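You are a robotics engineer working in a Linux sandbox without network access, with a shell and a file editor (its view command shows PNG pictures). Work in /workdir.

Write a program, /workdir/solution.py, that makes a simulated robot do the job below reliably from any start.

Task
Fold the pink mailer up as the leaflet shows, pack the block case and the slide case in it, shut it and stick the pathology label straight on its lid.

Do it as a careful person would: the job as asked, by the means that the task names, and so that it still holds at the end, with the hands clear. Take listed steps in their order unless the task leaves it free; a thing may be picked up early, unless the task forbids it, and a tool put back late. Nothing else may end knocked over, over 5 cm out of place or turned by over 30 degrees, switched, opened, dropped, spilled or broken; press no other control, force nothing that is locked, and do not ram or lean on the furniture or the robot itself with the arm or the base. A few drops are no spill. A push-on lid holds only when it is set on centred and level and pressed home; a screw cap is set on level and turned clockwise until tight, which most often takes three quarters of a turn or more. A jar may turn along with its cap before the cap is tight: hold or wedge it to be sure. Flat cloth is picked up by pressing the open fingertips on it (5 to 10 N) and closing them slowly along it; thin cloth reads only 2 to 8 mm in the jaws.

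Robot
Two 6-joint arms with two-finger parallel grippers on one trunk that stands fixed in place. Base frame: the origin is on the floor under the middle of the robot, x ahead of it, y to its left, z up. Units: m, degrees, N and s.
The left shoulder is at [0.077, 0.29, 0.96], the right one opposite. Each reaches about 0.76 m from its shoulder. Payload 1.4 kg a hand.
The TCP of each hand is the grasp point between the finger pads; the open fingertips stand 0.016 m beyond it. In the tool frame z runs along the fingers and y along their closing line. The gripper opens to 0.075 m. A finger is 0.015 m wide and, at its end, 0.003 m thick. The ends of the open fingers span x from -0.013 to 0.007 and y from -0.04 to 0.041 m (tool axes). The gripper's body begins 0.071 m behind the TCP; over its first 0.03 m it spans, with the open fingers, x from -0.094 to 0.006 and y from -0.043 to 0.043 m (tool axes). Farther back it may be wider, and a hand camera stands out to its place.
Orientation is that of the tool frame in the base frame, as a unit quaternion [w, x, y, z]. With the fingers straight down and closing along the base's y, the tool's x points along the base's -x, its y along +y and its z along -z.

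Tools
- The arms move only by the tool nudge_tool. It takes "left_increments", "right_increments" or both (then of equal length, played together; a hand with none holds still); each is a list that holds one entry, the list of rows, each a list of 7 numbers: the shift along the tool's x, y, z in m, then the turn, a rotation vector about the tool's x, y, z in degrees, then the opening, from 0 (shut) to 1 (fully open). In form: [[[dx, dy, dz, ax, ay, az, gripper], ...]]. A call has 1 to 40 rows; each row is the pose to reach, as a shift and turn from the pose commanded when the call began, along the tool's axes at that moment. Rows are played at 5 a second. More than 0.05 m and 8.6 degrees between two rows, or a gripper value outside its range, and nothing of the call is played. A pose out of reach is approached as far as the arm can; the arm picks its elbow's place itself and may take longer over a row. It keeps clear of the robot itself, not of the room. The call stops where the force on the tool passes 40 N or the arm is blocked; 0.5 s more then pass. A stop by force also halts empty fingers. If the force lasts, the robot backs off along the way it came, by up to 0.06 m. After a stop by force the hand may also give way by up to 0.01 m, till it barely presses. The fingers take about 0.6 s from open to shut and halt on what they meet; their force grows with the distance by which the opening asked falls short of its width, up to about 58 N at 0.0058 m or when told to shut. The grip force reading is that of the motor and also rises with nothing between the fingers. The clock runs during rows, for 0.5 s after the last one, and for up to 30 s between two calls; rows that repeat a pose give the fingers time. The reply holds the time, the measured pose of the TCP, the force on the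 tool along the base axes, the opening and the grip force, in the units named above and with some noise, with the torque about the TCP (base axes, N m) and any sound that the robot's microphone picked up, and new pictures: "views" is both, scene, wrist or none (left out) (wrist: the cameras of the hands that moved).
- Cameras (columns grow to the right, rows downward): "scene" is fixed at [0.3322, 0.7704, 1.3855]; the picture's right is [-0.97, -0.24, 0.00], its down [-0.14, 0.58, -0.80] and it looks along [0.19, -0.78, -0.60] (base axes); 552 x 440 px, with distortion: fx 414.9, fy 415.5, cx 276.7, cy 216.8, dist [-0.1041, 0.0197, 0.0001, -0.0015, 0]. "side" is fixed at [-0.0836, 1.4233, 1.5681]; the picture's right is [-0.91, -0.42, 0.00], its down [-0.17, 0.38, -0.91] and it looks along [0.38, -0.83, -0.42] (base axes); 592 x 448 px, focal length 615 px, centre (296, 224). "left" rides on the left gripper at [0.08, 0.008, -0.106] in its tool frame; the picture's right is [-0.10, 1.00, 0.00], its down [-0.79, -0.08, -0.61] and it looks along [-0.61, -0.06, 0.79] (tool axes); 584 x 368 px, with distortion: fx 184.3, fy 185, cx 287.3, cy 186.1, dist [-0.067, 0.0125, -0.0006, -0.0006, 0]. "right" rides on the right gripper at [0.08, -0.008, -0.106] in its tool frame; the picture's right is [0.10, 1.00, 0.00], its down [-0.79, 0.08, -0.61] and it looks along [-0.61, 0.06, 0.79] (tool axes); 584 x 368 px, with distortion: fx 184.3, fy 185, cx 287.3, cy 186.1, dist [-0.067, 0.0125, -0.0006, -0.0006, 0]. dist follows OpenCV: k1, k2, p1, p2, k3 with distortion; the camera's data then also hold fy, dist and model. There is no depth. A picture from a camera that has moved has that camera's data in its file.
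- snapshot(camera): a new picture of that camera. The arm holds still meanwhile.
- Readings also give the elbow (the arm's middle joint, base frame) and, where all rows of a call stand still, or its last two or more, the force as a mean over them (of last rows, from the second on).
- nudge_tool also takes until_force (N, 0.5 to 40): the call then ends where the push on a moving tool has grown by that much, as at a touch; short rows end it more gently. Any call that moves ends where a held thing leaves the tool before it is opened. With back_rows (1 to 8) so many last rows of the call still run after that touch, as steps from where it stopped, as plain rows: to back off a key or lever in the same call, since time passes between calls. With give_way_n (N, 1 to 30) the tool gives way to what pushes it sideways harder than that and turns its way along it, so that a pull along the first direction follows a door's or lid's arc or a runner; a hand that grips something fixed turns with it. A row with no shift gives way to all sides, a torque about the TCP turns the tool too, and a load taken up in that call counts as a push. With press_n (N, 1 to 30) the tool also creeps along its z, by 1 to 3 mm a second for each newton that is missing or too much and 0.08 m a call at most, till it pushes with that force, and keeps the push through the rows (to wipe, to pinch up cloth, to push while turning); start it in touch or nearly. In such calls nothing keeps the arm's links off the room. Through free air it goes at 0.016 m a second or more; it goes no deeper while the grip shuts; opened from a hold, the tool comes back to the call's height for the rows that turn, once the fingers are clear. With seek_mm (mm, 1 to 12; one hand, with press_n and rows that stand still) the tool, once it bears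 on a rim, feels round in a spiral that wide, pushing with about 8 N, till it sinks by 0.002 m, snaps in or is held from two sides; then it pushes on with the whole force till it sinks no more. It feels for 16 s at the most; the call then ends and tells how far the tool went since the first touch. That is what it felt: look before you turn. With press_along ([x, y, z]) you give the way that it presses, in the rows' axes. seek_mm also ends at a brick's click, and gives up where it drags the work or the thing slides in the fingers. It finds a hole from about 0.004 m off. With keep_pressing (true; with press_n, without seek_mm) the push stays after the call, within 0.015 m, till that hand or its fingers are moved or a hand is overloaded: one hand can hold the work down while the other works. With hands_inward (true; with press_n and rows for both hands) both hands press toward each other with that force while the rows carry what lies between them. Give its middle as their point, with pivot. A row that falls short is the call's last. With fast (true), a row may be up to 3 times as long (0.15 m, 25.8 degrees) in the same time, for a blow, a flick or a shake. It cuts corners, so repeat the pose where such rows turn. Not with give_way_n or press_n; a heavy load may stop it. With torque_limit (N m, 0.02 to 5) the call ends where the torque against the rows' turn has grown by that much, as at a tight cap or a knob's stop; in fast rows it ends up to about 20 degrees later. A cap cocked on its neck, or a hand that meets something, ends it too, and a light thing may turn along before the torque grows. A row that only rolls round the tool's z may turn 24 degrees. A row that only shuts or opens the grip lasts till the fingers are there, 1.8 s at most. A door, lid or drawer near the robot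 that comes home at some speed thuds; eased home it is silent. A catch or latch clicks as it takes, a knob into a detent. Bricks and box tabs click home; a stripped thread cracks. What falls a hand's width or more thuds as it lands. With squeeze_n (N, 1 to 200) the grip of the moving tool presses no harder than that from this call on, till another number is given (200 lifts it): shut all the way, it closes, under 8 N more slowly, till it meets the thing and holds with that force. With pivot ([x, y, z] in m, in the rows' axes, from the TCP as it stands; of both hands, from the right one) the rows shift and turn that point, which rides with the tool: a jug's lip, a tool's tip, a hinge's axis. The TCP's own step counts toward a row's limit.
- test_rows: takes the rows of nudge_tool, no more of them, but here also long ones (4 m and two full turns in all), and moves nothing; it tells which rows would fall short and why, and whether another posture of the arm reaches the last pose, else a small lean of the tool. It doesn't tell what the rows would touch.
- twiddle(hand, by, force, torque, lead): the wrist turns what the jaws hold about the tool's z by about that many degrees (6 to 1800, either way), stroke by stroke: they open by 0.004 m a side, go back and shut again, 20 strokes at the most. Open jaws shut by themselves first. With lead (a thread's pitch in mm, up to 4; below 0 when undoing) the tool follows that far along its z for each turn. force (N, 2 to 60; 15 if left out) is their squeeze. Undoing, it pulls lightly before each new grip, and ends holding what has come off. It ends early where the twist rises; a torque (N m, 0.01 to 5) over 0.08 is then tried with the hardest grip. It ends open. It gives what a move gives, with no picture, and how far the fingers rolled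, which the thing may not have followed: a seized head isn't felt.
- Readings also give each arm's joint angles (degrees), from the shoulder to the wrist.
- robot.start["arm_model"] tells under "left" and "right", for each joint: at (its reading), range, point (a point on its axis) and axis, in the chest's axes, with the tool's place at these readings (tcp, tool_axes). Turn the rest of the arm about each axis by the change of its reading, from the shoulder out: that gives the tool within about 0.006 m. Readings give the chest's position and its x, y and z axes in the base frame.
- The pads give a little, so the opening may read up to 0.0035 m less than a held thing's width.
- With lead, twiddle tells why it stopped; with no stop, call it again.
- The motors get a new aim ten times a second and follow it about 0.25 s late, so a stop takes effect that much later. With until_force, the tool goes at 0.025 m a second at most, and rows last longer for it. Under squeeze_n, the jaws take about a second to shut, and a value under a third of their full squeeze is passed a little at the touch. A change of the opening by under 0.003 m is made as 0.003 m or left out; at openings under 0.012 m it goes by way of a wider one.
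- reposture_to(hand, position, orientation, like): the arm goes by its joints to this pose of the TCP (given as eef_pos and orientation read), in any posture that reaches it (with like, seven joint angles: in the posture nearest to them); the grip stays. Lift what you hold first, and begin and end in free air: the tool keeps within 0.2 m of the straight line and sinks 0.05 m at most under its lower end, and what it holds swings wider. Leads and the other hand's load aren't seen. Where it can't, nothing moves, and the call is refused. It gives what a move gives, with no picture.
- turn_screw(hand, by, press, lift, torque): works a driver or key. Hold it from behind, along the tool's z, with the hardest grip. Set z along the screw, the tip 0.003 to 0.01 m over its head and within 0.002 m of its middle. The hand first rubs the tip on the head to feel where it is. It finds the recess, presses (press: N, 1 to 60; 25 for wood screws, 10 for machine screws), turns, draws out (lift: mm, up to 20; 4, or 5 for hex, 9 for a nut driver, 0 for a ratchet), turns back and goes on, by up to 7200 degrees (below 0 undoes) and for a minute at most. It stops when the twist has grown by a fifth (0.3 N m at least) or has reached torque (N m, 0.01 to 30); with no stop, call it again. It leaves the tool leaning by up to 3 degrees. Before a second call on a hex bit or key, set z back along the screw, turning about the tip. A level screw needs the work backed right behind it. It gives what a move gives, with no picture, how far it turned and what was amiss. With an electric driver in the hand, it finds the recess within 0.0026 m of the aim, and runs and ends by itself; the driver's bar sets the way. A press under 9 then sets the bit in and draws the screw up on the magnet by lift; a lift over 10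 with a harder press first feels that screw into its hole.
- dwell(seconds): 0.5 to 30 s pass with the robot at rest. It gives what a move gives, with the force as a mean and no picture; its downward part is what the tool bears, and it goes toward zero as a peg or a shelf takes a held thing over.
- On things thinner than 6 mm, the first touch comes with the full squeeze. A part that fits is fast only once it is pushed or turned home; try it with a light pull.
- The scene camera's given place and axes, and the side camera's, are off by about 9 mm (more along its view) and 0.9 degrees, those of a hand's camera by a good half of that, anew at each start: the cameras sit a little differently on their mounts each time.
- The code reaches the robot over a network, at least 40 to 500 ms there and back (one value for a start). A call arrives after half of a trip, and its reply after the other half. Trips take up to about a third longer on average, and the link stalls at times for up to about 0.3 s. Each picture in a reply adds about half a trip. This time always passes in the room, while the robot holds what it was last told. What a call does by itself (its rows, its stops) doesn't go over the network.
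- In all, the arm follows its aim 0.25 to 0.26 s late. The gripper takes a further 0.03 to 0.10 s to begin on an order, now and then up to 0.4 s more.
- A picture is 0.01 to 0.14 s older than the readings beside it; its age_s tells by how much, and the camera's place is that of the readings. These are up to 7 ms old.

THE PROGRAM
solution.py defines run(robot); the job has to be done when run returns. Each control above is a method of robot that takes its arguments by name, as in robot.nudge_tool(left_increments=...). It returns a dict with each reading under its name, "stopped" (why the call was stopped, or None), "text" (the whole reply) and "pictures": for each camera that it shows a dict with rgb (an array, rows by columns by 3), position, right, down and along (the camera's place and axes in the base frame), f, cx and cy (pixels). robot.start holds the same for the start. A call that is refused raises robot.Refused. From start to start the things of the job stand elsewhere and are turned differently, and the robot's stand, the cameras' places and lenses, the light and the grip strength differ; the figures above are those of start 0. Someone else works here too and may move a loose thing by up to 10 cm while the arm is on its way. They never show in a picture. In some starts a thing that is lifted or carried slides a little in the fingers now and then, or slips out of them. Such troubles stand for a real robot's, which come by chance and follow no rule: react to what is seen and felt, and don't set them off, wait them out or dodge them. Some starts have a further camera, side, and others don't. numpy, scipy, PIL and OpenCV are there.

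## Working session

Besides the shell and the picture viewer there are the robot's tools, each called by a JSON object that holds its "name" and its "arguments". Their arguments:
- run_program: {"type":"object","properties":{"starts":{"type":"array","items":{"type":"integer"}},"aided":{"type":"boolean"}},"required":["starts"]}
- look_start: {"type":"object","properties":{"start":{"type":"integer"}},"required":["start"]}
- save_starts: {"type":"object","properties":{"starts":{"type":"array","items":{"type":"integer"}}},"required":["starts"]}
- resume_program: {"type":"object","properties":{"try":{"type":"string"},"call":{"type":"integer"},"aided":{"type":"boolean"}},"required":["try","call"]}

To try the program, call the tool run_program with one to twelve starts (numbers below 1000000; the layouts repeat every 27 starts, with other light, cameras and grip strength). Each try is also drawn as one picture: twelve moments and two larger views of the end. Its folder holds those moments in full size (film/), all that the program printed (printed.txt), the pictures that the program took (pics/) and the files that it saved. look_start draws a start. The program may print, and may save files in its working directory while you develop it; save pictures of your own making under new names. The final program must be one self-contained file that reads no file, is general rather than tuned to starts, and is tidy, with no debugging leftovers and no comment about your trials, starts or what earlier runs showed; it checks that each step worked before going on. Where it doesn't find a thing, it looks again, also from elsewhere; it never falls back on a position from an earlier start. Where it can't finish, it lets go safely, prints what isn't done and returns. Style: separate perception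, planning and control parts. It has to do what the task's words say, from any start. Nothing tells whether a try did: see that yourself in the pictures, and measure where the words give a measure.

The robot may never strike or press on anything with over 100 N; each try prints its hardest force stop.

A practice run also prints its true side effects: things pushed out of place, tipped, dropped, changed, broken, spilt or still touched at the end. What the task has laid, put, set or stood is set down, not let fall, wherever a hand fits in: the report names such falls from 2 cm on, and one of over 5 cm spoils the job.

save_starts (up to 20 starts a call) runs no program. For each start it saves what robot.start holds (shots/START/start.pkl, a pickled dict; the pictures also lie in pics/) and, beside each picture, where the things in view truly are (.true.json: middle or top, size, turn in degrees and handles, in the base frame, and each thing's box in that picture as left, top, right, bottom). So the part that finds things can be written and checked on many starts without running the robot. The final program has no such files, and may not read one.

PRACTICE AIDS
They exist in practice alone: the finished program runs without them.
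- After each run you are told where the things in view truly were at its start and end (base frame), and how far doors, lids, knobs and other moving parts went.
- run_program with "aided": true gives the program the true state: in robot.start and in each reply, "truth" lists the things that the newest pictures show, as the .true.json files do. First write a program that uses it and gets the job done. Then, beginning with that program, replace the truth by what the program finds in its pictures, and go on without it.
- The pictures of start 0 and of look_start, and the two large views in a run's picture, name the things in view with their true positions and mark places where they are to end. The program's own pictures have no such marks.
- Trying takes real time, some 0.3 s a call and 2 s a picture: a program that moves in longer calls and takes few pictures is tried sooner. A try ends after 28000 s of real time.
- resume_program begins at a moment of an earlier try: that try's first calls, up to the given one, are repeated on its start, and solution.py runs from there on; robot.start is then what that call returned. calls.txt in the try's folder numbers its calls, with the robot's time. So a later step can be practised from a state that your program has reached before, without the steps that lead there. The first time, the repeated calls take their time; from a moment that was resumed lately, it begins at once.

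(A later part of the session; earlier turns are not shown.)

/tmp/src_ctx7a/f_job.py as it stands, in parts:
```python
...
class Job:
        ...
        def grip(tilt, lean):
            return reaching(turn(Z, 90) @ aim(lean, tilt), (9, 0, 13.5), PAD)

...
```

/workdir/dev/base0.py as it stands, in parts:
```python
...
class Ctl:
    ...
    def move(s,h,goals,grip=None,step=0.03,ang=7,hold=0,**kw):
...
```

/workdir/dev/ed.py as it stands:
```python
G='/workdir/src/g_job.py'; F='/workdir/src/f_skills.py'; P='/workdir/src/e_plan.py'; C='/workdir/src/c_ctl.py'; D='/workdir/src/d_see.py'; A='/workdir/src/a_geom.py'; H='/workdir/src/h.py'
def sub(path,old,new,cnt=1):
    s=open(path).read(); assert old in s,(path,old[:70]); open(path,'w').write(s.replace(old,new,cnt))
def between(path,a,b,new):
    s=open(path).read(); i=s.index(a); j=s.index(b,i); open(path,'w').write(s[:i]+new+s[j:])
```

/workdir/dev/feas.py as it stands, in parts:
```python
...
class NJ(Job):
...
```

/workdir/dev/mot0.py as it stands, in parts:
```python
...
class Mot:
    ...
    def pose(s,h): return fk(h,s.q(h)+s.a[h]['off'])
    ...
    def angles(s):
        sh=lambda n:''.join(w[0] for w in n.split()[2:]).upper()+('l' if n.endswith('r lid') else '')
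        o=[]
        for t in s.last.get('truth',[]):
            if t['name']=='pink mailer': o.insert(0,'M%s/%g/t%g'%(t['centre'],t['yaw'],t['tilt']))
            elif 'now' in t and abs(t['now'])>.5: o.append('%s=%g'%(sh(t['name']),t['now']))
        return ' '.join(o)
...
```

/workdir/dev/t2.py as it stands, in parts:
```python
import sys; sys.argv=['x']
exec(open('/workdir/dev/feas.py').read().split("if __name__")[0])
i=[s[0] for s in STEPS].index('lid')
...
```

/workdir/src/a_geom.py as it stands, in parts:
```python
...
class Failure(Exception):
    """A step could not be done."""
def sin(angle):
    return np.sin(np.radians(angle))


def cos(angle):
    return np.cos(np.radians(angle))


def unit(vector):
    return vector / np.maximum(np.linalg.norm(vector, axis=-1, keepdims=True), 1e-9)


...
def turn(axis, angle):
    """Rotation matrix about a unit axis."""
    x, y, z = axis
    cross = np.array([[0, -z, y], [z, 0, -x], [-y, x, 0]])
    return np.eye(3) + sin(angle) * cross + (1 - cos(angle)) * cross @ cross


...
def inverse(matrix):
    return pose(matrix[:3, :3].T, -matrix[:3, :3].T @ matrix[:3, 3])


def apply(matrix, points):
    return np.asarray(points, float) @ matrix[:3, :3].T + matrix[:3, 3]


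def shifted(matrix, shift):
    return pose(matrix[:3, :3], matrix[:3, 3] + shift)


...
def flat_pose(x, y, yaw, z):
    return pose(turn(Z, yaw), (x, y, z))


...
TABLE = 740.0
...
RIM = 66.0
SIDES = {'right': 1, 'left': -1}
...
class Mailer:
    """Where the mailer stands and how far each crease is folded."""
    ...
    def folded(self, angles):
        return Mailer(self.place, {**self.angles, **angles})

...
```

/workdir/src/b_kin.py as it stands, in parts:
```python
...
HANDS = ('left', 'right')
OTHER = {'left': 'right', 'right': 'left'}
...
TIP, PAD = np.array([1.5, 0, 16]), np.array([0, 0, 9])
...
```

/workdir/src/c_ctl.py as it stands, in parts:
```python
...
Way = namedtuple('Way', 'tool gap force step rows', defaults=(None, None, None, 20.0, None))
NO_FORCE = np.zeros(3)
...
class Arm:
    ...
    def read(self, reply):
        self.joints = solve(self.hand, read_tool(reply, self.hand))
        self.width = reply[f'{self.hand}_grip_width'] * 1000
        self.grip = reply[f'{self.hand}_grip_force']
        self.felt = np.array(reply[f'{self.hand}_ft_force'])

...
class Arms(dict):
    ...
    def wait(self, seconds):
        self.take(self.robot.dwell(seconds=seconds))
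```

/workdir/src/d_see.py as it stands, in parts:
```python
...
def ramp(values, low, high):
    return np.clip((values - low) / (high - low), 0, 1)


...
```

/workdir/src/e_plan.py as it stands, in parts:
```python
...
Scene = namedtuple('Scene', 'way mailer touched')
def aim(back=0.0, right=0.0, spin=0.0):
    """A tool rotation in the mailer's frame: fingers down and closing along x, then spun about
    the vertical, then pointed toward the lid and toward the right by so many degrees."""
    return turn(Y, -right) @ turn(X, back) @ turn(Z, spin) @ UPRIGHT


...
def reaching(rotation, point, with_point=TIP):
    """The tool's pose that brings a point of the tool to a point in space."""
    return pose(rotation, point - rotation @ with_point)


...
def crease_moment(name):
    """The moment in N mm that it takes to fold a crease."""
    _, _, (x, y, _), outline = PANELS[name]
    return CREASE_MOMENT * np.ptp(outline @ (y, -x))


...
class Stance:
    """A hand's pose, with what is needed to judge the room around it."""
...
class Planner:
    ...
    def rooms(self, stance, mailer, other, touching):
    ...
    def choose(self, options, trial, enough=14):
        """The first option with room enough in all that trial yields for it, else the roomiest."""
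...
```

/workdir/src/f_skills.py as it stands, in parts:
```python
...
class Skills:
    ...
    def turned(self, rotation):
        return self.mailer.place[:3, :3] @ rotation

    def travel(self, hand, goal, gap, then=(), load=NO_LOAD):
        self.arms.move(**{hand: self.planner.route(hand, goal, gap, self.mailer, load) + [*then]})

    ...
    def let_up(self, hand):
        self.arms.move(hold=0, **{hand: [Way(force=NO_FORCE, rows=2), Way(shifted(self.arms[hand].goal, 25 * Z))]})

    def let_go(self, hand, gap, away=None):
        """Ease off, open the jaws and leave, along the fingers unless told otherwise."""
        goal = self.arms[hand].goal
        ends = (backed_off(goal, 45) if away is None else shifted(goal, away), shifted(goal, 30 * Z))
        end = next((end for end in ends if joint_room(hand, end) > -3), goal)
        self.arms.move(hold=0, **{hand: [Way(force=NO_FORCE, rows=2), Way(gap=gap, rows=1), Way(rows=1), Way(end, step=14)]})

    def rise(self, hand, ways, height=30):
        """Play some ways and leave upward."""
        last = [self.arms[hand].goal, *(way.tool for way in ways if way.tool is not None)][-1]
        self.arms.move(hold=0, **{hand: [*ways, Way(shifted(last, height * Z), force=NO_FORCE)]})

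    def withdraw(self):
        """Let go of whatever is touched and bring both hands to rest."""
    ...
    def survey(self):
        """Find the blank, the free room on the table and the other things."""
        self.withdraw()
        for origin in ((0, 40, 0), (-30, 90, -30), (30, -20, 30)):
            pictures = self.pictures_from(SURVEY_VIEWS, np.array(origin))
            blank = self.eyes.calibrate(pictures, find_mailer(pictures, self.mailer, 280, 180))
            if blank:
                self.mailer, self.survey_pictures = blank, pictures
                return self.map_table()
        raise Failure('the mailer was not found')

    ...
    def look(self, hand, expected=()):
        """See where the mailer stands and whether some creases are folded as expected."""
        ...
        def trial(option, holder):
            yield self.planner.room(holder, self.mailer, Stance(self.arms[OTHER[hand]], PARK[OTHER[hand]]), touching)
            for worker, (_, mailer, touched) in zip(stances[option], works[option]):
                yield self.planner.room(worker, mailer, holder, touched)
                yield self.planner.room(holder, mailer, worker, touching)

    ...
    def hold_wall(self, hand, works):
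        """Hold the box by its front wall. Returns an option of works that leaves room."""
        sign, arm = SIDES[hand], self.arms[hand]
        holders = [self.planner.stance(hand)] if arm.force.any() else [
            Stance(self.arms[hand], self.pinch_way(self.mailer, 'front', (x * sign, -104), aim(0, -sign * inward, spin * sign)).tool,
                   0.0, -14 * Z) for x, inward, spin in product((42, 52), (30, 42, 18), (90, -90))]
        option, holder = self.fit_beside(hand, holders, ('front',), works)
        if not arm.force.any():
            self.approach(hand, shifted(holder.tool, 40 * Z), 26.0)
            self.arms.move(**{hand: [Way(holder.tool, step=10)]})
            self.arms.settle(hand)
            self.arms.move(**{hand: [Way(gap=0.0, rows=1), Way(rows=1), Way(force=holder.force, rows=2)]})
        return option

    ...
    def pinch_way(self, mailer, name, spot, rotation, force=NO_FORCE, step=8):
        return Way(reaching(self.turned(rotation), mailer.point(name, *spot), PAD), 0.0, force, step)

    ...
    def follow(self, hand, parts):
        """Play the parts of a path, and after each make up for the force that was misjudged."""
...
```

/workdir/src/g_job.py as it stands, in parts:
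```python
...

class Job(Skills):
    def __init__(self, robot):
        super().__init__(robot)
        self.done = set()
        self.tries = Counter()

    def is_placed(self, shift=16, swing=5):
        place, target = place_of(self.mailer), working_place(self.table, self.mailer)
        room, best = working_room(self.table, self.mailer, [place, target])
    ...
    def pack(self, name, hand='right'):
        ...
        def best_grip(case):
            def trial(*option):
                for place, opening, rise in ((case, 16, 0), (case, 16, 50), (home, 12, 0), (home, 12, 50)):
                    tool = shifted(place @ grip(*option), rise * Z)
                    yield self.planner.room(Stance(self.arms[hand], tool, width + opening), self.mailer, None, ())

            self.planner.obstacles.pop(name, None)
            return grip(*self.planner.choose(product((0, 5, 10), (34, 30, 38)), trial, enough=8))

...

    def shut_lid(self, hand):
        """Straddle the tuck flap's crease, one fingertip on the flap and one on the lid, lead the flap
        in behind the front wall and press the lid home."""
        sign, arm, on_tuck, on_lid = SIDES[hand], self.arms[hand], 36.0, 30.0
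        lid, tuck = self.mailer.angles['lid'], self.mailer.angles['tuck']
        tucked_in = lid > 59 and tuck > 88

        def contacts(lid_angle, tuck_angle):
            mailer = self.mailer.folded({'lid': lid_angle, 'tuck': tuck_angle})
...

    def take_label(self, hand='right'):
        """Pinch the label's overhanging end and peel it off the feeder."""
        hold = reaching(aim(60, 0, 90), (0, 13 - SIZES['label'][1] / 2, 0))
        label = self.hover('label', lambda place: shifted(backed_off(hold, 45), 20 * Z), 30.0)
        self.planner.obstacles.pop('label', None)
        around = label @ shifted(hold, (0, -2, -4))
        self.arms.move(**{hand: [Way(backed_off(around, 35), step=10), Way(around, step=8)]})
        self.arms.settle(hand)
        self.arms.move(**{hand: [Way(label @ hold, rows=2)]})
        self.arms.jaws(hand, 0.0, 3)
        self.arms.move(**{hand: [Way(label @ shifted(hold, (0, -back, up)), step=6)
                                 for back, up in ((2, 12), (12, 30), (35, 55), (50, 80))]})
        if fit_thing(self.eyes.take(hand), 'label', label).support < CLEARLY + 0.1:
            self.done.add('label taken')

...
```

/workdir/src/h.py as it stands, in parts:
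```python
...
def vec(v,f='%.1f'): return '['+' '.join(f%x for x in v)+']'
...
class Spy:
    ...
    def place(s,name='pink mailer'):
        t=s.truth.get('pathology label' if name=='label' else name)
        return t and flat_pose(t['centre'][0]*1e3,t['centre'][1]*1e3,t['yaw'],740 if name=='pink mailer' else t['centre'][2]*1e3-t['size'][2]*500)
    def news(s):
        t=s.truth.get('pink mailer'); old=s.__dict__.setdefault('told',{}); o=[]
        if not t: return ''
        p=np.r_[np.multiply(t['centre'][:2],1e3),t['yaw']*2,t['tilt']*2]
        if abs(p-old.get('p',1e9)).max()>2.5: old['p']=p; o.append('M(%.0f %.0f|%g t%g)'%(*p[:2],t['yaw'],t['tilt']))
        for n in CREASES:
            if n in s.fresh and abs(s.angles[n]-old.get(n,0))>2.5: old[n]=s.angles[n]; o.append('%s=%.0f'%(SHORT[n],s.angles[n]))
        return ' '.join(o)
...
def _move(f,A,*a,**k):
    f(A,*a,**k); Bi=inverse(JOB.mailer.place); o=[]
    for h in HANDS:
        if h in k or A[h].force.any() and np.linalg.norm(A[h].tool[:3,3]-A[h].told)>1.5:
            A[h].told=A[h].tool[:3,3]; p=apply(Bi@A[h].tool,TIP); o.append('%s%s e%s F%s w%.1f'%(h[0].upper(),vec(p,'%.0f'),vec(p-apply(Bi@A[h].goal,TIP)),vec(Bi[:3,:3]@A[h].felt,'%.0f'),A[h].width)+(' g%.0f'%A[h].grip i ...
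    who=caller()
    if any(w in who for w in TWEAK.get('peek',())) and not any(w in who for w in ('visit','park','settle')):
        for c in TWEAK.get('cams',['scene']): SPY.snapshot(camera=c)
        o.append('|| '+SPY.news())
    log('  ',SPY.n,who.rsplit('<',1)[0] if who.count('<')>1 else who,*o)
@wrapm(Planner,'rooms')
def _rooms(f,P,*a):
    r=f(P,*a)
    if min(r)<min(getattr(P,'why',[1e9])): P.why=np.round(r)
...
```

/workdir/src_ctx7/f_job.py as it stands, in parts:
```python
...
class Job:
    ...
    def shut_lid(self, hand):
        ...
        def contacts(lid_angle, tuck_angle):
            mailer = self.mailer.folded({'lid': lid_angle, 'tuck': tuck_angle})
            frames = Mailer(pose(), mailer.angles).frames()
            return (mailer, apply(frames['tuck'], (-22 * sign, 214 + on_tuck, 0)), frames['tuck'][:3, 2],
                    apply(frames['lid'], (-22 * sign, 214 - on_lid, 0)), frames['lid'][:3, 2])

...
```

```bash
cd /workdir
sed -n '/^def aim/,/^class Swing/p' src/e_plan.py | sed -n 1,32p; sed -n '/^class Stance/,$p' src/e_plan.py; grep -n "CREASE_MOMENT =" src/*.py
```

```text
def aim(back=0.0, right=0.0, spin=0.0):
    """A tool rotation in the mailer's frame: fingers down and closing along x, then spun about
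    the vertical, then pointed toward the lid and toward the right by so many degrees."""
    return turn(Y, -right) @ turn(X, back) @ turn(Z, spin) @ UPRIGHT


def facing(hand, back, inward, spin):
    """The same in the base frame, mirrored for the left hand."""
    return turn(Z, SQUARE) @ aim(back, -SIDES[hand] * inward, SIDES[hand] * spin)


def reaching(rotation, point, with_point=TIP):
    """The tool's pose that brings a point of the tool to a point in space."""
    return pose(rotation, point - rotation @ with_point)


def backed_off(tool, distance):
    return shifted(tool, -distance * tool[:3, 2])


def viewpoint(rotation, target, distance):
    """The tool's pose from which its camera has a point, so far off, well clear of the fingers."""
    return reaching(rotation, target, np.array([80 - distance * sin(14), 0, distance * cos(14) - 106]))


def finger_point(rotation, facing, gap, depth=0.0):
    """The point of the tool, so far up the fingers, that meets a flap first when moved a given way.

    With open jaws it lies on the trailing finger's pad, with shut jaws on the leading side."""
    z = TIP[2] - depth
    back, thickness = np.interp(z, FINGER_Z, FINGER_BACK), np.interp(z, FINGER_Z, FINGER_THICKNESS)
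    along, across = facing @ rotation[:, :2]
class Stance:
    """A hand's pose, with what is needed to judge the room around it."""

    def __init__(self, arm, tool, gap=0.0, force=NO_FORCE, load=NO_LOAD):
        hand = arm.hand
        self.hand, self.tool, self.gap, self.force = hand, tool, gap, force
        self.joint_room = joint_room(hand, tool)
        if self.joint_room < -6:
            return
        joints = solve(hand, tool)
        self.command = forward(hand, joints - arm.offsets + (yielding(hand, joints, force) if force.any() else 0))
        self.joint_room = min(self.joint_room + 3, joint_room(hand, self.command))
        self.cloud = apply(tool, np.vstack([hand_cloud(gap), load]))
        self.centres = arm_spheres(hand, tool)[:13]

    def room_beside(self, other):
        if min(self.joint_room, other.joint_room) < -6:
            return -50.0
        room = arms_apart({self.hand: self.command, other.hand: other.command})
        room = max(room - 36, (room - 5) / 5)
        if apart(self.tool, other.tool)[0] > 450:
            return room
        for first, second in ((self, other), (other, self)):
            tree = cKDTree(first.cloud)
            room = min(room, (tree.query(second.centres)[0] - RADII[:13]).min())
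        return min(room, tree.query(self.cloud, distance_upper_bound=60)[0].min() - 8, 50)


class Planner:
    """Judges poses and finds ways through free air."""

    def __init__(self, arms):
        self.arms = arms
        self.obstacles = {}
        self.caution = 0

    def avoid(self, name, place):
        """Keep the hands off a case, or off the label and the feeder under it."""
        half_size = np.divide(SIZES[name], 2)
        self.obstacles[name] = shifted(place, half_size[2] * Z), half_size
        if name == 'label':
            self.obstacles['feeder'] = place @ pose(position=(0, 40, -37)), np.array([50, 55, 37])

    def stance(self, hand):
        arm = self.arms[hand]
        return Stance(arm, arm.goal, arm.gap, arm.force)

    def rooms(self, stance, mailer, other, touching):
        if stance.joint_room < -6:
            return [stance.joint_room - 20]
        cloud, fingers = stance.cloud, 2 * len(FINGER_CLOUD)
        rooms = [3 * stance.joint_room, off_trunk(stance.hand, stance.command),
                 mailer.distance(stance.centres[-7:]) - 20, stance.room_beside(other or self.stance(OTHER[stance.hand]))]
        if touching is None:
            rooms += [cloud[:, 2].min() - mailer.place[2, 3], mailer.distance(cloud)]
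        else:
            rooms += [cloud[fingers:, 2].min() - mailer.place[2, 3], mailer.distance(cloud[fingers:]),
                      2 * mailer.distance(cloud[:fingers][SHANK], touching) + 3]
        return rooms + [(abs(apply(inverse(place), cloud)) - half_size).max(1).min()
                        for place, half_size in self.obstacles.values()]

    def room(self, stance, mailer, other=None, touching=None):
        """The least room around a hand, in mm. The fingers may touch the panels named."""
        return min(self.rooms(stance, mailer, other, touching))

    def trial(self, hand, scenes):
        """The room in each scene of some work, with the other hand where it is."""
        for way, mailer, touched in scenes:
            yield self.room(Stance(self.arms[hand], *way[:3]), mailer, None, touched)

    def choose(self, options, trial, enough=14):
        """The first option with room enough in all that trial yields for it, else the roomiest."""
        most, best = -np.inf, None
        for option in options:
            least = np.inf
            for room in trial(*option):
                least = min(least, room)
                if least <= most:
                    break
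            else:
                most, best = least, option
            if most >= enough + self.caution:
                break
        if most < 0:
            raise Failure('there is no room for the hands')
        return best

    def stroke(self, table, mailer, stop):
        """How far toward a stop both hands can drag the blank, and their poses row by row."""
        start, z = place_of(mailer), mailer.place[2, 3]
        spots = [np.array([x, y, CARD]) for name, x, y in PRESS_SPOTS if mailer.point(name, x, y)[2] < z + CARD]

        def moment(share, lean, *pair):
            place = flat_pose(*(start + share * (stop - start)), z)
            return place, {hand: reaching(facing(hand, 20, lean, 0), apply(place, spot))
                           for hand, spot in zip(HANDS, pair)}

        def worth(share, lean, *pair):
            tips = placed(np.array(pair), np.linspace(start, start + share * (stop - start), 5))
            if table.inside(tips).min() < 18 or (tips[:, 0, 1] - tips[:, 1, 1]).min() < 90:
                return 0
            stretch = np.linalg.norm(tips - [shoulder(hand)[:2] for hand in HANDS], axis=2).max()
            return 400 + 200 * share + min(np.linalg.norm(pair[0] - pair[1]), 300) - 0.5 * stretch - lean

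        def trial(share, *option):
            for part in (0, share, share / 2):
                place, tools = moment(part, *option)
                left, right = (Stance(self.arms[hand], shifted(tool, 5 * Z)) for hand, tool in tools.items())
                yield min(self.room(one, Mailer(place, mailer.angles), other, PANELS) for one, other in ((left, right), (right, left)))

        most = min(1, 65 / (abs(stop[2] - start[2]) + 1))
        options = [(share * most, lean, *pair) for share, lean, pair in product((1, 0.7, 0.4), (20, 38), permutations(spots, 2))]
        options = sorted((option for option in options if worth(*option)), key=lambda option: -worth(*option))
        share, *option = self.choose(options[:150], trial, enough=10)
        count = int(share * np.linalg.norm((stop - start) * (1, 1, 3)) / 9) + 3
        return moment(share, *option)[0], [moment(part, *option)[1] for part in np.linspace(0, share, count)]

    def joint_line(self, hand, start, end):
        first, last = solve(hand, start), solve(hand, end)
        count = int(max(apart(start, end)[0] / 35, abs(last - first).max() / 6.5)) + 1
        return [forward(hand, first + (last - first) * (step + 1) / count) for step in range(count)]

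    def route(self, hand, goal, gap, mailer, load=NO_LOAD):
        """Ways from where the hand is to a goal, around whatever stands between."""
        arm = self.arms[hand]
        if joint_room(hand, goal) < -6:
            raise Failure(f'a place is out of the {hand} arm\'s reach')
        wide = max(gap, arm.gap, arm.width)

        def raised(tool, rise):
            for back in (0, 30, 60, 100):
                above = shifted(tool, rise * Z + back * unit((shoulder(hand) - tool[:3, 3]) * (1, 1, 0)))
                if joint_room(hand, above) > 0:
                    return [above]
            return []

        detours = [[]] + [raised(arm.goal, first) + middle + raised(goal, second)
                          for middle in ([], [PARK[hand]])
                          for first, second in ((40, 40), (0, 90), (90, 0), (90, 90), (160, 160))]
        detours += [[backed_off(arm.goal, 60), *detour] for detour in detours[:5]
                    if joint_room(hand, backed_off(arm.goal, 60)) > 0]
        other = self.stance(OTHER[hand])

        def room_at(tool):
            return self.room(Stance(self.arms[hand], tool, wide, load=load), mailer, other)

        enough = min(14, room_at(arm.goal) - 1, room_at(goal) - 1)
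        best = (-np.inf, None)
        for detour in detours:
            stops = [arm.goal, *detour, goal]
            tools = [tool for a, b in zip(stops, stops[1:]) for tool in self.joint_line(hand, a, b)]
            room = min(map(room_at, tools))
            if room > best[0]:
                best = (room, tools)
            if room >= enough:
                break
        if best[0] < min(enough, 2):
            raise Failure(f'no free way for the {hand} hand')
        return [Way(tool, gap, NO_FORCE, rows=1) for tool in best[1]]


src/e_plan.py:11:CREASE_MOMENT = 1.45
```

```bash
cd /workdir && sed -n '/^def track_mailer/,/^def [a-z_]*(/p' src/d_see.py; sed -n '/    def take(self/,/^$/p' src/d_see.py; cat dev/feas.py | head -50
```

```text
def track_mailer(pictures, mailer, unsure):
    """The mailer as the pictures show it, or None. The unsure creases may be folded anyhow."""
    def score(guess):
        return (sum(picture.agreement(mailer_faces(guess), pink) for picture in pictures)
                - sum(abs(guess.angles[name] - mailer.angles[name]) for name in unsure) / 20)

    loose = set(unsure)
    for name in CREASES:
        if PANELS[name].parent in loose:
            loose.add(name)
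    locked = {f'{side} {part}' for side in SIDES if mailer.angles[f'{side} inner'] > 80
              for part in ('outer', 'top', 'inner', 'front ear', 'back ear')} - loose
    spreads = {name: 6 if name in loose else 3 if abs(angle) > 8 else 1 for name, angle in mailer.angles.items() if name not in locked}
    for searched in (False, True):
        seen = find_mailer(pictures, mailer, 130, 45) if searched else mailer
        seen, _ = fit_mailer(pictures, seen, {}, (14, 10, 7, 5, 3, 2), loose)
        for name in unsure:
            seen = max((seen.folded({name: angle}) for angle in np.arange(-12, 132, 4.0)), key=score)
        seen = max(seen, seen.folded(dict.fromkeys(unsure, 90)), key=score) if len(unsure) > 1 else seen
        seen, result = fit_mailer(pictures, seen, spreads, (5, 4, 3, 2, 2))
        if result.support > 0.45:
            return seen
        for picture in pictures:
            picture.jitter = np.zeros(6)
    return None


def fit_thing(pictures, name, place, tilt=0.1):
    def take(self, *hands):
        """Pictures from some hands, or else from those that bear no load and so stand where they read."""
        hands = hands or [hand for hand in HANDS if not self.arms[hand].force.any()]
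        return [Picture(self[hand], self.arms.robot.snapshot(camera=hand)['pictures'][hand], self.arms) for hand in hands]

# feasible places per step:  feas.py [step name part ...]
exec(open('/workdir/dev/lib.py').read())
from multiprocessing import Pool
class NA(Arm):
    def __init__(s,h): s.hand=h; s.offsets=np.zeros(6); s.gap=s.width=0.; s.grip=15; s.felt=NO_FORCE; s.joints=solve(h,PARK[h]); s.restart(PARK[h]); s.adrift=False
class NAS(Arms):
    def __init__(s): dict.__init__(s,{h:NA(h) for h in HANDS}); s.clicks=0; s.worst=99
    def play(s,rows,o):
        for h in rows[0]:
            a=s[h]; a.command=rows[-1][h][0]; a.joints=solve(h,a.goal); a.width=max(a.gap,2)
            s.worst=min(s.worst,3*min(joint_room(h,r[h][0]) for r in rows)+ 3)
        s.clicks+=1; return len(rows),False
    def wait(s,t): pass
class NJ(Job):
    def __init__(s,place,angles):
        s.arms=NAS(); s.planner=Planner(s.arms); s.mailer=Mailer(place).folded(angles); s.things={}; s.done=set(); s.least=99; s.eyes=s
        ch=s.planner.choose
        def choose(o,t,*a,**k):
            best=ch(o,t,*a,**k); s.least=min(s.least,min(t(*best))); return best
        s.planner.choose=choose
    def take(s,*h): return []
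    def look(s,h,e=()): s.mailer=s.mailer.folded(dict(e))
    def glance(s,*a,**k): return True
    def check_hold(s,*a): pass
    def check_packed(s,*a): pass
    def spot(s,name,hand='right'): return s.things[name]
    def find_label(s,h,p,t): return p
track_mailer=lambda p,m,u:m
fit_thing=lambda p,n,pl,*a:Sighting(pl,1)
A={}; STEPS=[]
def add(name,f,**after):
    STEPS.append((name,f,dict(A))); A.update({k.replace('_',' '):v for k,v in after.items()})
exec(open('/workdir/dev/feas_steps.py').read())
XS=[int(x) for x in os.environ.get('XS','350 375 400 425 450').split()]; YS=[int(x) for x in os.environ.get('YS','-20 20 60 100 140 175').split()]; YAW=float(os.environ.get('YAW',-90))
def one(a):
    i,x,y=a; name,f,ang=STEPS[i]; j=NJ(flat_pose(x,y,YAW,TABLE),ang)
    j.things={'block case':flat_pose(520,-230,-90,748),'slide case':flat_pose(450,-230,-90,748),'label':flat_pose(620,-230,-90,823)}
    try: f(j); return '%3.0f'%min(j.least,j.arms.worst)
    except Failure as e:
        import traceback; 
        if os.environ.get('WHY'): print(name,x,y,e,[t.name for t in traceback.extract_tb(e.__traceback__)][2:])
        return '  '+('r' if 'reach' in str(e) else 'w' if 'way' in str(e) else 's' if 'seen' in str(e) else '-')
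if __name__=='__main__':
    print(' '*14,' | '.join('x%d'%x+' '*(4*len(YS)-5) for x in XS),' y',YS)
    with Pool(2) as p:
        for i,(name,_,_) in enumerate(STEPS):
            if sys.argv[1:] and not any(w in name for w in sys.argv[1:]): continue
            r=p.map(one,[(i,x,y) for x in XS for y in YS],1)
            print('%-14s'%name,' | '.join(' '.join(r[k:k+len(YS)]) for k in range(0,len(r),len(YS))),flush=True)
```

```bash
cd /workdir && cp src/g_job.py /tmp/g_job_ctx12.py && python3 - <<'E'
exec(open('dev/ed.py').read())
between(G,"    def shut_lid(self, hand):","    def take_label(",'''    def straddling(self, hand, inward, lid, tuck, on_tuck, load):
        """The scene in which the front fingertip presses on the tuck flap, so far from its crease,
        and the rear one rests on the lid as soon as it can."""
        mailer = self.mailer.folded({'lid': lid, 'tuck': tuck})
        frames, x = Mailer(pose(), mailer.angles).frames(), -22 * SIDES[hand]
        front, rear = apply(frames['tuck'], (x, 214 + on_tuck, 0)), apply(frames['lid'], (x, 214 - ON_LID, 0))
        pitch, gap = np.degrees(np.arctan2(*(rear - front)[:0:-1])), np.linalg.norm(rear - front)
        push = load * crease_moment('tuck') / on_tuck
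        spare = 0.8 * crease_moment('lid') * ramp(lid, 0, 11) - push * (on_tuck + 99.5 * cos(tuck))
        force = push * frames['tuck'][:3, 2] + max(min(spare, 0) / (99.5 * sin(tuck)), -push) * frames['tuck'][:3, 1]
        if pitch < 0:
            pitch, gap = 0, np.interp(pitch, (-20, 0), (66, gap))
        else:
            force += max(spare, 0) / (99.5 - ON_LID) * frames['lid'][:3, 2]
        return self.lid_scene(hand, inward, mailer, front, -1, pitch, gap, force)

    def pressing(self, hand, inward, lid, pitch, gap, force):
        """The scene in which the rear fingertip presses on the lid."""
        mailer = self.mailer.folded({'lid': lid, 'tuck': 95})
        frame = Mailer(pose(), mailer.angles).frames()['lid']
        rear = apply(frame, (-22 * SIDES[hand], 214 - ON_LID, 0))
        return self.lid_scene(hand, inward, mailer, rear, 1, pitch, gap, force * unit(frame[:3, 2] - 2 * Z))

    def lid_scene(self, hand, inward, mailer, point, side, pitch, gap, force):
        rotation = turn(X, pitch) @ aim(0, -SIDES[hand] * inward, 90 * SIDES[hand])
        tool = reaching(rotation, point, (4, side * np.sign(rotation[1, 1]) * gap / 2, 16))
        return Scene(Way(self.mailer.place @ tool, gap, self.turned(force), 7), mailer, ('tuck', 'lid', 'front'))

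    def clamp_tuck(self, hand):
        """Fold the tuck flap down against the wings and hold it and the lid between the fingertips."""
        lid, tuck = self.mailer.angles['lid'], self.mailer.angles['tuck']
        path = [(max(lid, a), max(tuck + 5, t), *rest) for a, t, *rest in TWEAK['path']]

        def first(inward, away=NO_FORCE):
            way, mailer, touched = self.straddling(hand, inward, lid, tuck, path[0][2], 0)
            return Scene(way._replace(tool=shifted(way.tool, self.turned(away))), mailer, touched)

        inward = self.hold_wall(OTHER[hand], {
            inward: [first(inward, (0, -10, 22)), self.straddling(hand, inward, *path[-1]), first(inward)]
            for inward in (25, 35, 15, 45)})
        self.travel(hand, *first(inward, (0, -10, 22)).way[:2], then=[first(inward).way])
        self.follow(hand, [[self.straddling(hand, inward, *point).way] for point in path])
        return inward

    def shut_lid(self, hand):
        """Lead the tuck flap in behind the front wall and press the lid home."""
        arm = self.arms[hand]
        inward = self.clamp_tuck(hand)
        self.mailer = self.mailer.folded({'lid': 32, 'tuck': 115})
        self.let_go(OTHER[hand], 26, 45 * Z)
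        self.look(OTHER[hand], {'lid': 32, 'tuck': 115})
        self.follow(hand, [[self.straddling(hand, inward, lid, 117, 36, 0.5).way] for lid in (45, 54, 61)])
        for point in ((64, 16, 37, 3.5), (66, 4, 42, 4), (73, 5, 60, 4), (82, 8, 62, 5), (90, 10, 62, 8), (90, 10, 62, 15)):
            self.arms.move(**{hand: [self.pressing(hand, inward, *point).way]})
            if apply(arm.tool, TIP)[2] < self.mailer.place[2, 3] + RIM - 18:
                raise Failure('the finger has slipped off the lid')
        self.arms.wait(8)
        self.let_up(hand)
        self.rise(hand, [], 40)
        self.look(hand, {'lid': 91, 'tuck': 89})

''')
sub(G,"class Job(Skills):","ON_LID = 30.0\n\n\nclass Job(Skills):")
sub(H,"        o.append('|| '+SPY.news())\n","""        o.append('|| '+SPY.news())
        if ('tuck' in who and 'start' not in who or 'shut_lid' in who) and 'let_go' not in who and 'hold' not in who:
            h=[h for h in HANDS if h in k][0]; fr=JOB.mailer.folded({n:SPY.angles[n] for n in ('lid','tuck','back')}).frames(); tips=sorted((apply(A[h].tool,(4,s*A[h].width/2,16)) for s in (1,-1)),key=lambda p:apply(Bi,p)[1])
            o.append('a%.0f t%.0f front%s rear%s'%(SPY.angles['lid'],SPY.angles['tuck'],vec(apply(inverse(fr['tuck']),tips[0])[1:]-(214,0),'%.0f'),vec(apply(inverse(fr['lid']),tips[1])[1:]-(214,0),'%.0f')))
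""")
E
cat > dev/m2.py <<'E'
TWEAK={'peek':['catch','bend','push_over','straighten','set_front_ear','raise_back','roll_over','lock_side','shift_box','pack','start_tuck','shut_lid','clamp_tuck','follow','lay_label','take_label'],'cams':['scene'],'n':494}
TWEAK['path']=[(10,50,47,0.3),(20,55,47,0.5),(27,65,47,0.9),(28,78,46,1),(28,90,44,1),(28,102,42,1),(28,112,40,1),(30,117,38,1),(32,117,36,0.7)]
RESUME='070_start1/ck_492'
STOP_AT=['peeling']
E
cat mk; cat dev/all.sh; sed -n 1,200p dev/fake.py | grep -n "RESUME\|argv" 
```

```text
#!/bin/bash
# ./mk main.py : builds solution.py from the modules, the harness and a main
cd /workdir; cat src/[a-g]_*.py src/h.py $1 > solution.py; python3 -m py_compile solution.py
#!/bin/bash
# fake-run layouts; prints one line each
cp /workdir/solution.py /tmp/sol_all.py
printf "%s\n" "$@" | OMP_NUM_THREADS=1 OPENBLAS_NUM_THREADS=1 SOL=/tmp/sol_all.py xargs -P2 -I{} sh -c 'timeout 400 python3 /workdir/dev/fake.py {} > /tmp/fake_{}.out 2>&1'
for s in "$@"; do f=/tmp/fake/$s/log.txt
 echo "$s: slides $(grep -c '== sliding' $f) at $(grep -A40 '== raising the front' $f | grep -m1 SEE | grep -o '\[[^]]*\]' | head -1) then $(grep SEE $f | tail -1| grep -o '\[[^]]*\]' | head -1) $(tail -1 $f | cut -c8-22) $(head -c 90 /tmp/fake_$s.out) $(grep FAILURE $f | sort | uniq -c | sort -rn | head -3 | cut -c6-90 | tr '\n' ';') $(grep -c '!! arms' $f)!"
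done
4:N=int(sys.argv[1]); os.makedirs(f'/tmp/fake/{N}',exist_ok=True); os.chdir(f'/tmp/fake/{N}')
```

```bash
cd /workdir && ./mk dev/m2.py && timeout 200 python3 dev/fake.py 1 | tail -5; cut -c1-180 /tmp/fake/1/log.txt | head -40
```

```text
== shutting the lid | call 494 0s
 FAILURE there is no room for the hands choose<fit_beside<hold_wall
   choose -4 fit_beside<hold_wall<clamp_tuck 4 [45] [154. 224.  20.  -4. 135.  23.  83. 230. 256.]
   495 let_go<withdraw R[80 -50 81] e[0.0 0.0 0.0] F[-0 -0 -1] w20.0 g15
   496 travel<park L[-283 -134 176] e[0.0 0.0 0.0] F[-0 0 -1] w2.0 g15
   497 travel<park R[397 -122 176] e[-0.0 -0.0 0.0] F[-0 -0 -1] w20.0 g15
   498 travel<park L[-283 -134 176] e[0.0 0.0 0.0] F[-0 0 -1] w2.0 g15
   499 travel<visit L[-78 -84 216] e[0.0 0.0 0.0] F[-0 0 -1] w2.0 g15
 SEE#None 0.00 0s [437.6 54.8 -91.0] moved[0.0 0.0 0.0]0.0 F=92 B=87 Tk=48 RFE=90 RBE=90 RO=89 RT=85 RI=94 RW=98 LFE=90 LBE=90 LO=91 LT=87 LI=91 LW=104
   true M(449 53 2|-91 t0) F=90? B=89? Tk=48? RFE=90? RBE=90? RO=90? RT=80? RI=100? RW=99? LFE=90? LBE=90? LO=90? LT=82? LI=97? LW=100? | err [-1.6 -11.4 -2.4]-0.0  
== shutting the lid | call 499 16s
   choose 1 fit_beside<hold_wall<clamp_tuck 48 [45] [ 52. 129.  20.  47.  42.  23.   1. 299. 307.]
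   500 travel<approach L[-36 -50 90] e[0.0 0.0 0.0] F[-0 0 -1] w26.0 g15
 SEE#None 0.00 0s [437.6 54.8 -91.0] moved[0.0 0.0 0.0]0.0 F=92 B=87 Tk=48 RFE=90 RBE=90 RO=89 RT=85 RI=94 RW=98 LFE=90 LBE=90 LO=91 LT=87 LI=91 LW=104
   true M(449 53 2|-91 t0) F=90? B=89? Tk=48? RFE=90? RBE=90? RO=90? RT=80? RI=100? RW=99? LFE=90? LBE=90? LO=90? LT=82? LI=97? LW=100? | err [-1.6 -11.4 -2.4]-0.0  
   502 hold_wall<clamp_tuck L[-36 -50 50] e[-0.0 -0.0 -0.0] F[-0 0 -1] w26.0 g15 || M(478 57|-112 t0)
   504 hold_wall<clamp_tuck L[-36 -50 50] e[-0.0 -0.0 -0.0] F[-0 0 -1] w2.0 g15 || 
   506 travel<clamp_tuck R[-24 60 200] e[0.0 0.0 0.0] F[-0 -0 -1] w66.0 g15 ||  a-1 t48 front[18 274] rear[-126 197]
   508 follow<clamp_tuck R[-24 36 189] e[0.0 0.0 -0.0] F[-0 -0 -1] w66.0 g15 ||  a-1 t48 front[-7 285] rear[-150 187]
   510 follow<clamp_tuck R[-24 14 177] e[-0.0 -0.0 0.0] F[-0 -0 -1] w66.0 g15 ||  a-1 t48 front[-30 292] rear[-171 174]
   512 follow<clamp_tuck R[-24 0 159] e[-0.0 -0.0 0.0] F[-0 -0 -1] w66.0 g15 ||  a-1 t48 front[-53 290] rear[-184 156]
   514 follow<clamp_tuck R[-24 0 147] e[0.0 -0.0 0.0] F[-0 -0 -1] w65.3 g15 ||  a-1 t48 front[-61 282] rear[-185 144]
   516 follow<clamp_tuck R[-24 2 139] e[-0.0 -0.0 -0.0] F[-0 -0 -1] w60.5 g15 ||  a-1 t48 front[-64 273] rear[-185 135]
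   518 follow<clamp_tuck R[-24 4 132] e[0.0 -0.0 0.0] F[-0 -0 -1] w51.1 g15 ||  a-1 t48 front[-65 263] rear[-188 128]
   520 follow<clamp_tuck R[-24 5 129] e[0.0 0.0 0.0] F[-0 -0 -1] w42.4 g15 ||  a-1 t48 front[-64 256] rear[-190 126]
   522 follow<clamp_tuck R[-24 5 127] e[-0.0 -0.0 0.0] F[-0 -0 -1] w38.7 g15 ||  a-1 t48 front[-65 253] rear[-192 125]
   524 follow<clamp_tuck R[-24 4 126] e[-0.0 -0.0 0.0] F[-0 -0 -1] w37.4 g15 ||  a-1 t48 front[-66 253] rear[-195 124]
   526 let_go<shut_lid L[-36 -50 95] e[0.0 0.0 0.0] F[-0 0 -1] w26.0 g15 || 
   527 travel<visit L[-78 -109 191] e[-0.0 -0.0 -0.0] F[-0 0 -1] w26.0 g15
 SEE#None 0.00 0s [437.6 54.8 -91.0] moved[0.0 0.0 0.0]0.0 F=92 B=87 Lid=32 Tk=115 RFE=90 RBE=90 RO=89 RT=85 RI=94 RW=98 LFE=90 LBE=90 LO=91 LT=87 LI=91 LW=104
   true M(478 57 1|-112 t0) Tk=48? LBE=90? LI=97? LW=100? | err [17.2 -36.6 -2.4]21.0  
   529 follow<shut_lid R[-24 -9 113] e[-0.0 -0.0 0.0] F[-0 -0 -1] w37.4 g15 ||  a-1 t48 front[-86 249] rear[-207 114]
   531 follow<shut_lid R[-24 -16 102] e[-0.0 0.0 0.0] F[-0 -0 -1] w37.4 g15 ||  a-1 t48 front[-100 244] rear[-215 107]
   533 follow<shut_lid R[-24 -20 93] e[0.0 -0.0 -0.0] F[-0 -0 -1] w37.4 g15 ||  a-1 t48 front[-109 239] rear[-220 100]
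   535 shut_lid R[-24 -24 96] e[0.0 -0.0 0.0] F[-0 -0 -1] w37.0 g15 ||  a-1 t48 front[-108 249] rear[-222 96]
   537 shut_lid R[-24 -28 98] e[-0.0 0.0 0.0] F[-0 -0 -1] w42.0 g15 ||  a-1 t48 front[-110 258] rear[-223 94]
   539 shut_lid R[-24 -40 89] e[0.0 -0.0 0.0] F[-0 -0 -1] w60.0 g15 ||  a-1 t48 front[-132 267] rear[-226 87]
   541 shut_lid R[-24 -44 77] e[0.0 0.0 0.0] F[-0 -0 -1] w62.0 g15 ||  a-1 t48 front[-145 261] rear[-229 76]
   543 shut_lid R[-24 -45 66] e[0.0 0.0 0.0] F[-0 -0 -1] w62.0 g15 ||  a-1 t48 front[-154 254] rear[-230 66]
   545 shut_lid R[-24 -45 66] e[0.0 -0.0 0.0] F[-0 -0 -1] w62.0 g15 ||  a-1 t48 front[-154 254] rear[-230 66]
```

```bash
cd /workdir && python3 - <<'E'
exec(open('dev/ed.py').read())
s=open(G).read(); i=s.index('    def straddling'); j=s.index('    def take_label(')
b=s[i:j].replace('hand, inward,','grip,').replace('def first(inward','def first(grip').replace('first(inward','first(grip').replace('return inward','return grip')
b=b.replace("frames, x = Mailer(pose(), mailer.angles).frames(), -22 * SIDES[hand]","frames = Mailer(pose(), mailer.angles).frames()").replace("(x, 214","(grip.x, 214").replace("(-22 * SIDES[hand], 214","(grip.x, 214")
b=b.replace("aim(0, -SIDES[hand] * inward, 90 * SIDES[hand])","aim(0, grip.lean, grip.spin)")
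b=b.replace("inward = self.hold_wall","grip = self.hold_wall").replace("            inward: [first","            grip: [first").replace("for inward in (25, 35, 15, 45)})","for grip in grips})").replace("inward = self.clamp_tuck","grip = self.clamp_tuck")
b=b.replace("        grip = self.hold_wall","        grips = [LidGrip(*np.multiply(SIDES[hand], (x, -inward, 90))) for x, inward in product((-10, 15, 35), (25, 35, 15, 45))]\n        grip = self.hold_wall")
open(G,'w').write(s[:i]+b+s[j:])
sub(G,"ON_LID = 30.0\n","ON_LID = 30.0\nLidGrip = namedtuple('LidGrip', 'x lean spin')\n")
E
grep -n "^SIDES" src/*.py; cat dev/feas_steps.py | grep -n "lid\|wing\|tuck"; head -12 dev/lib.py
```

```text
src/a_geom.py:116:SIDES = {'right': 1, 'left': -1}
15:add('pack slide',lambda j:j.pack('slide case'))
16:add('tuck',lambda j:j.start_tuck(),tuck=44)
17:add('r wing',lambda j:j.set_wing('right'),right_wing=96)
18:add('l wing',lambda j:j.set_wing('left'),left_wing=96)
19:add('lid r',lambda j:j.shut_lid('right'))
20:add('lid',lambda j:j.shut_lid('left'),lid=91,tuck=89)
import glob,sys,pickle
for _f in sorted(glob.glob('/workdir/src/[a-g]_*.py')): exec(compile(open(_f).read(),_f,'exec'))
np.set_printoptions(precision=1, suppress=True, linewidth=170)
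LIB=1
class _A:
    def __init__(s,h): s.goal=PARK[h]; s.hand=h; s.offsets=np.zeros(6); s.gap=0; s.force=NO_FORCE
PL=Planner({h:_A(h) for h in HANDS})
import json,time,os
class _R:
    def __init__(s,start): s.start=start
def truth_of(s): return {t['name']:t for c in ('side','scene','left','right') if os.path.exists(f'/workdir/shots/{s}/pics/000_{c}.true.json') for t in json.load(open(f'/workdir/shots/{s}/pics/000_{c}.true.json'))['things']}
def tpose(t,z=None): return flat_pose(t['centre'][0]*1e3,t['centre'][1]*1e3,t['yaw'],t['centre'][2]*1e3-t['size'][2]*500 if z is None else z)
```

```bash
cd /workdir && echo "TWEAK={}; exec(open('/workdir/dev/m2.py').read())" >> dev/lib.py && XS="375 410 450" YS="-20 20 60" timeout 500 python3 dev/feas.py lid; ./mk dev/m2.py && timeout 200 python3 dev/fake.py 1 | tail -5; grep "choose\|FAIL\|==" /tmp/fake/1/log.txt | head
```

```text
               x375        | x410        | x450         y [-20, 20, 60]
pack slide       6   6   6 |   6   6   6 |   6   6   6
lid r            1   1   1 |   1   1   1 |   1   1   1
lid              1   1   1 |   1   1   1 |   1   1   1
== shutting the lid | call 494 0s
   choose 0 fit_beside<hold_wall<clamp_tuck 12 [LidGrip(x=np.int64(10), lean=np.int64(45), spin=np.int64(-90))] [170. 138.  20.   8.  66.   0.   8. 265. 293.]
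== stop at call 541
== end call 541 50s M(478 57 1|-112 t0) Tk=48? LBE=90? LI=97? LW=100?
```

```bash
cd /workdir && python3 - <<'E'
exec(open('dev/ed.py').read())
sub(F,"product((42, 52), (30, 42, 18), (90, -90))]","product((42, 52), (30, 42, 18, 56), (90, -90))]")
sub(G,"self.straddling(grip, *path[-1]), first(grip)]","*(self.straddling(grip, *point) for point in path[::-3]), first(grip)]")
E
XS="375 410 450" YS="-20 20 60" timeout 500 python3 dev/feas.py "lid" | grep -v pack; ./mk dev/m2.py && timeout 200 python3 dev/fake.py 1 | tail -5; grep "choose\|FAIL\|==" /tmp/fake/1/log.txt | head
```

```text
               x375        | x410        | x450         y [-20, 20, 60]
lid r            -   1   1 |   -   1   1 |   1   1   1
lid              1   -   - |   1   -   - |   1   1   -
== shutting the lid | call 494 0s
 FAILURE there is no room for the hands choose<fit_beside<hold_wall
   choose -1 fit_beside<hold_wall<clamp_tuck 12 [LidGrip(x=np.int64(10), lean=np.int64(35), spin=np.int64(-90))] [170. 138.  20.   4.  66.  -1.   1. 265. 293.]
== shutting the lid | call 499 16s
   choose 2 fit_beside<hold_wall<clamp_tuck 192 [LidGrip(x=np.int64(-10), lean=np.int64(-45), spin=np.int64(90))] [ 69. 130.  20.  50.  14.  36.   2. 311. 318.]
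== stop at call 551
== end call 551 74s M(478 57 1|-112 t0) Tk=48? LBE=90? LI=97? LW=100?
```

```bash
cd /workdir && cat > /tmp/t.py <<'E'
exec(open('/workdir/dev/feas.py').read().split("XS=[")[0])
ang=STEPS[[s[0] for s in STEPS].index('lid r')][2]
j=NJ(flat_pose(410,20,-90,TABLE),ang)
for hand in ('right','left'):
  sign=SIDES[hand]
  for x,inward,spin,back in product((52,),(30,42,56),(90,-90),(0,12)):
    st=Stance(j.arms[hand], j.pinch_way(j.mailer,'front',(x*sign,-104),aim(back,-sign*inward,spin*sign)).tool,0.,-14*Z)
    print(hand,x,inward,spin,back,*[np.round(j.planner.rooms(st,j.mailer.folded({'lid':a,'tuck':t}),None,('front',))).astype(int)[[0,1,5,6]] if st.joint_room>-6 else '-' for a,t in ((0,48),(20,70),(28,65),(32,117))])
for inward in (15,25,35,45):
  g=LidGrip(10,inward,-90)
  print(inward,*[np.round(j.planner.rooms(Stance(j.arms['left'],*s.way[:3]),s.mailer,None,s.touched)).astype(int)[[0,5,6]] for s in [j.straddling(g,*p) for p in TWEAK['path'][::2]]])
E
python3 /tmp/t.py
```

```text
right 52 30 90 0 [176 116  12  18] [176 116  -1   3] [176 116   0   1] [176 116  -1  17]
right 52 30 90 12 [142  79  27  19] [142  79  -1  19] [142  79  -1   0] [142  79  14  19]
right 52 30 -90 0 [-3 93 17  0] [-3 93 10  0] [-3 93  9  0] [-3 93  9  0]
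right 52 30 -90 12 - - - -
right 52 42 90 0 [150 103  12   8] [150 103  -1   0] [150 103  -1   0] [150 103   1   8]
right 52 42 90 12 [115  64  28  11] [115  64   0  11] [115  64  -1   3] [115  64  17  11]
right 52 42 -90 0 [-1 83 27  0] [-1 83 15  0] [-1 83 20  0] [-1 83 22  0]
right 52 42 -90 12 - - - -
right 52 56 90 0 [126  89  15   2] [126  89   1   2] [126  89   1   1] [126  89  10   2]
right 52 56 90 12 [91 50 32  6] [91 50  7  6] [91 50  6  6] [91 50 25  6]
right 52 56 -90 0 [-8 81 36  1] [-8 81 30  1] [-8 81 32  1] [-8 81 35  1]
right 52 56 -90 12 - - - -
left 52 30 90 0 [161 117  12  18] [161 117  -1   3] [161 117   0   1] [161 117  -1  17]
left 52 30 90 12 [124  78  27  19] [124  78  -1  19] [124  78  -1   0] [124  78  14  19]
left 52 30 -90 0 [19 95 17  0] [19 95 10  0] [19 95  9  0] [19 95  9  0]
left 52 30 -90 12 [-4 51 31  2] [-4 51 18  2] [-4 51 18  2] [-4 51 17  2]
left 52 42 90 0 [139 104  12   8] [139 104  -1   0] [139 104  -1   0] [139 104   1   8]
left 52 42 90 12 [102  64  28  11] [102  64   0  11] [102  64  -1   3] [102  64  17  11]
left 52 42 -90 0 [25 86 27  0] [25 86 15  0] [25 86 20  0] [25 86 22  0]
left 52 42 -90 12 [-7 42 40  2] [-7 42 30  2] [-7 42 27  2] [-7 42 29  2]
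left 52 56 90 0 [119  90  15   2] [119  90   1   2] [119  90   1   1] [119  90  10   2]
left 52 56 90 12 [81 49 32  6] [81 49  7  6] [81 49  6  6] [81 49 25  6]
left 52 56 -90 0 [26 84 36  1] [26 84 30  1] [26 84 32  1] [26 84 35  1]
left 52 56 -90 12 - - - -
15 [16 40 83] [74 40 83] [88 40 83] [103  40  83] [115  40  83]
25 [58 40 83] [106  40  83] [119  40  83] [134  39  83] [145  39  83]
35 [92 40 83] [136  40  83] [149  40  83] [163  32  83] [175  32  83]
45 [126  40  83] [158  40  83] [159  32  83] [163  23  83] [165  23  83]
```

```bash
cd /workdir && python3 - <<'E'
exec(open('dev/ed.py').read())
sub(F,"product((42, 52), (30, 42, 18, 56), (90, -90))]","product((42, 52), (30, 42, 18), (90, -90))]")
between(G,"        grip = self.hold_wall(OTHER[hand], {\n            grip:","        self.travel(hand, *first(grip","""        self.withdraw()
        grip, = self.planner.choose(zip(grips), lambda grip: self.planner.trial(
            hand, [first(grip, (0, -10, 22)), *(self.straddling(grip, *point) for point in path[::-3]), first(grip)]))
""")
sub(G,"product((-10, 15, 35), (25, 35, 15, 45))]","product((0,), (25, 35, 15, 45))]")
sub(G,"        self.let_go(OTHER[hand], 26, 45 * Z)\n        self.look(OTHER[hand], {'lid': 32","        self.look(OTHER[hand], {'lid': 32")
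E
sed -i "s/^TWEAK\['path'\].*/TWEAK['path']=[(4,52,46,0.3),(8,57,46,0.6),(10,64,46,0.9),(11,72,46,1),(12,82,46,1),(14,92,45,1),(17,103,43,1),(20,113,41,1),(26,117,38,1),(32,117,36,0.7)]/" dev/m2.py; ./mk dev/m2.py && timeout 200 python3 dev/fake.py 1 | tail -5; grep "choose\|FAIL\|==" /tmp/fake/1/log.txt | head
```

```text
== shutting the lid | call 494 0s
   choose 20 clamp_tuck<shut_lid 2 [LidGrip(x=np.int64(0), lean=np.int64(35), spin=np.int64(-90))] [ 50. 340.  20.  50. 256.  40.  83. 220. 205.]
== stop at call 546
== end call 546 59s M(478 57 1|-112 t0) Tk=48? LBE=90? LI=97? LW=100?
```

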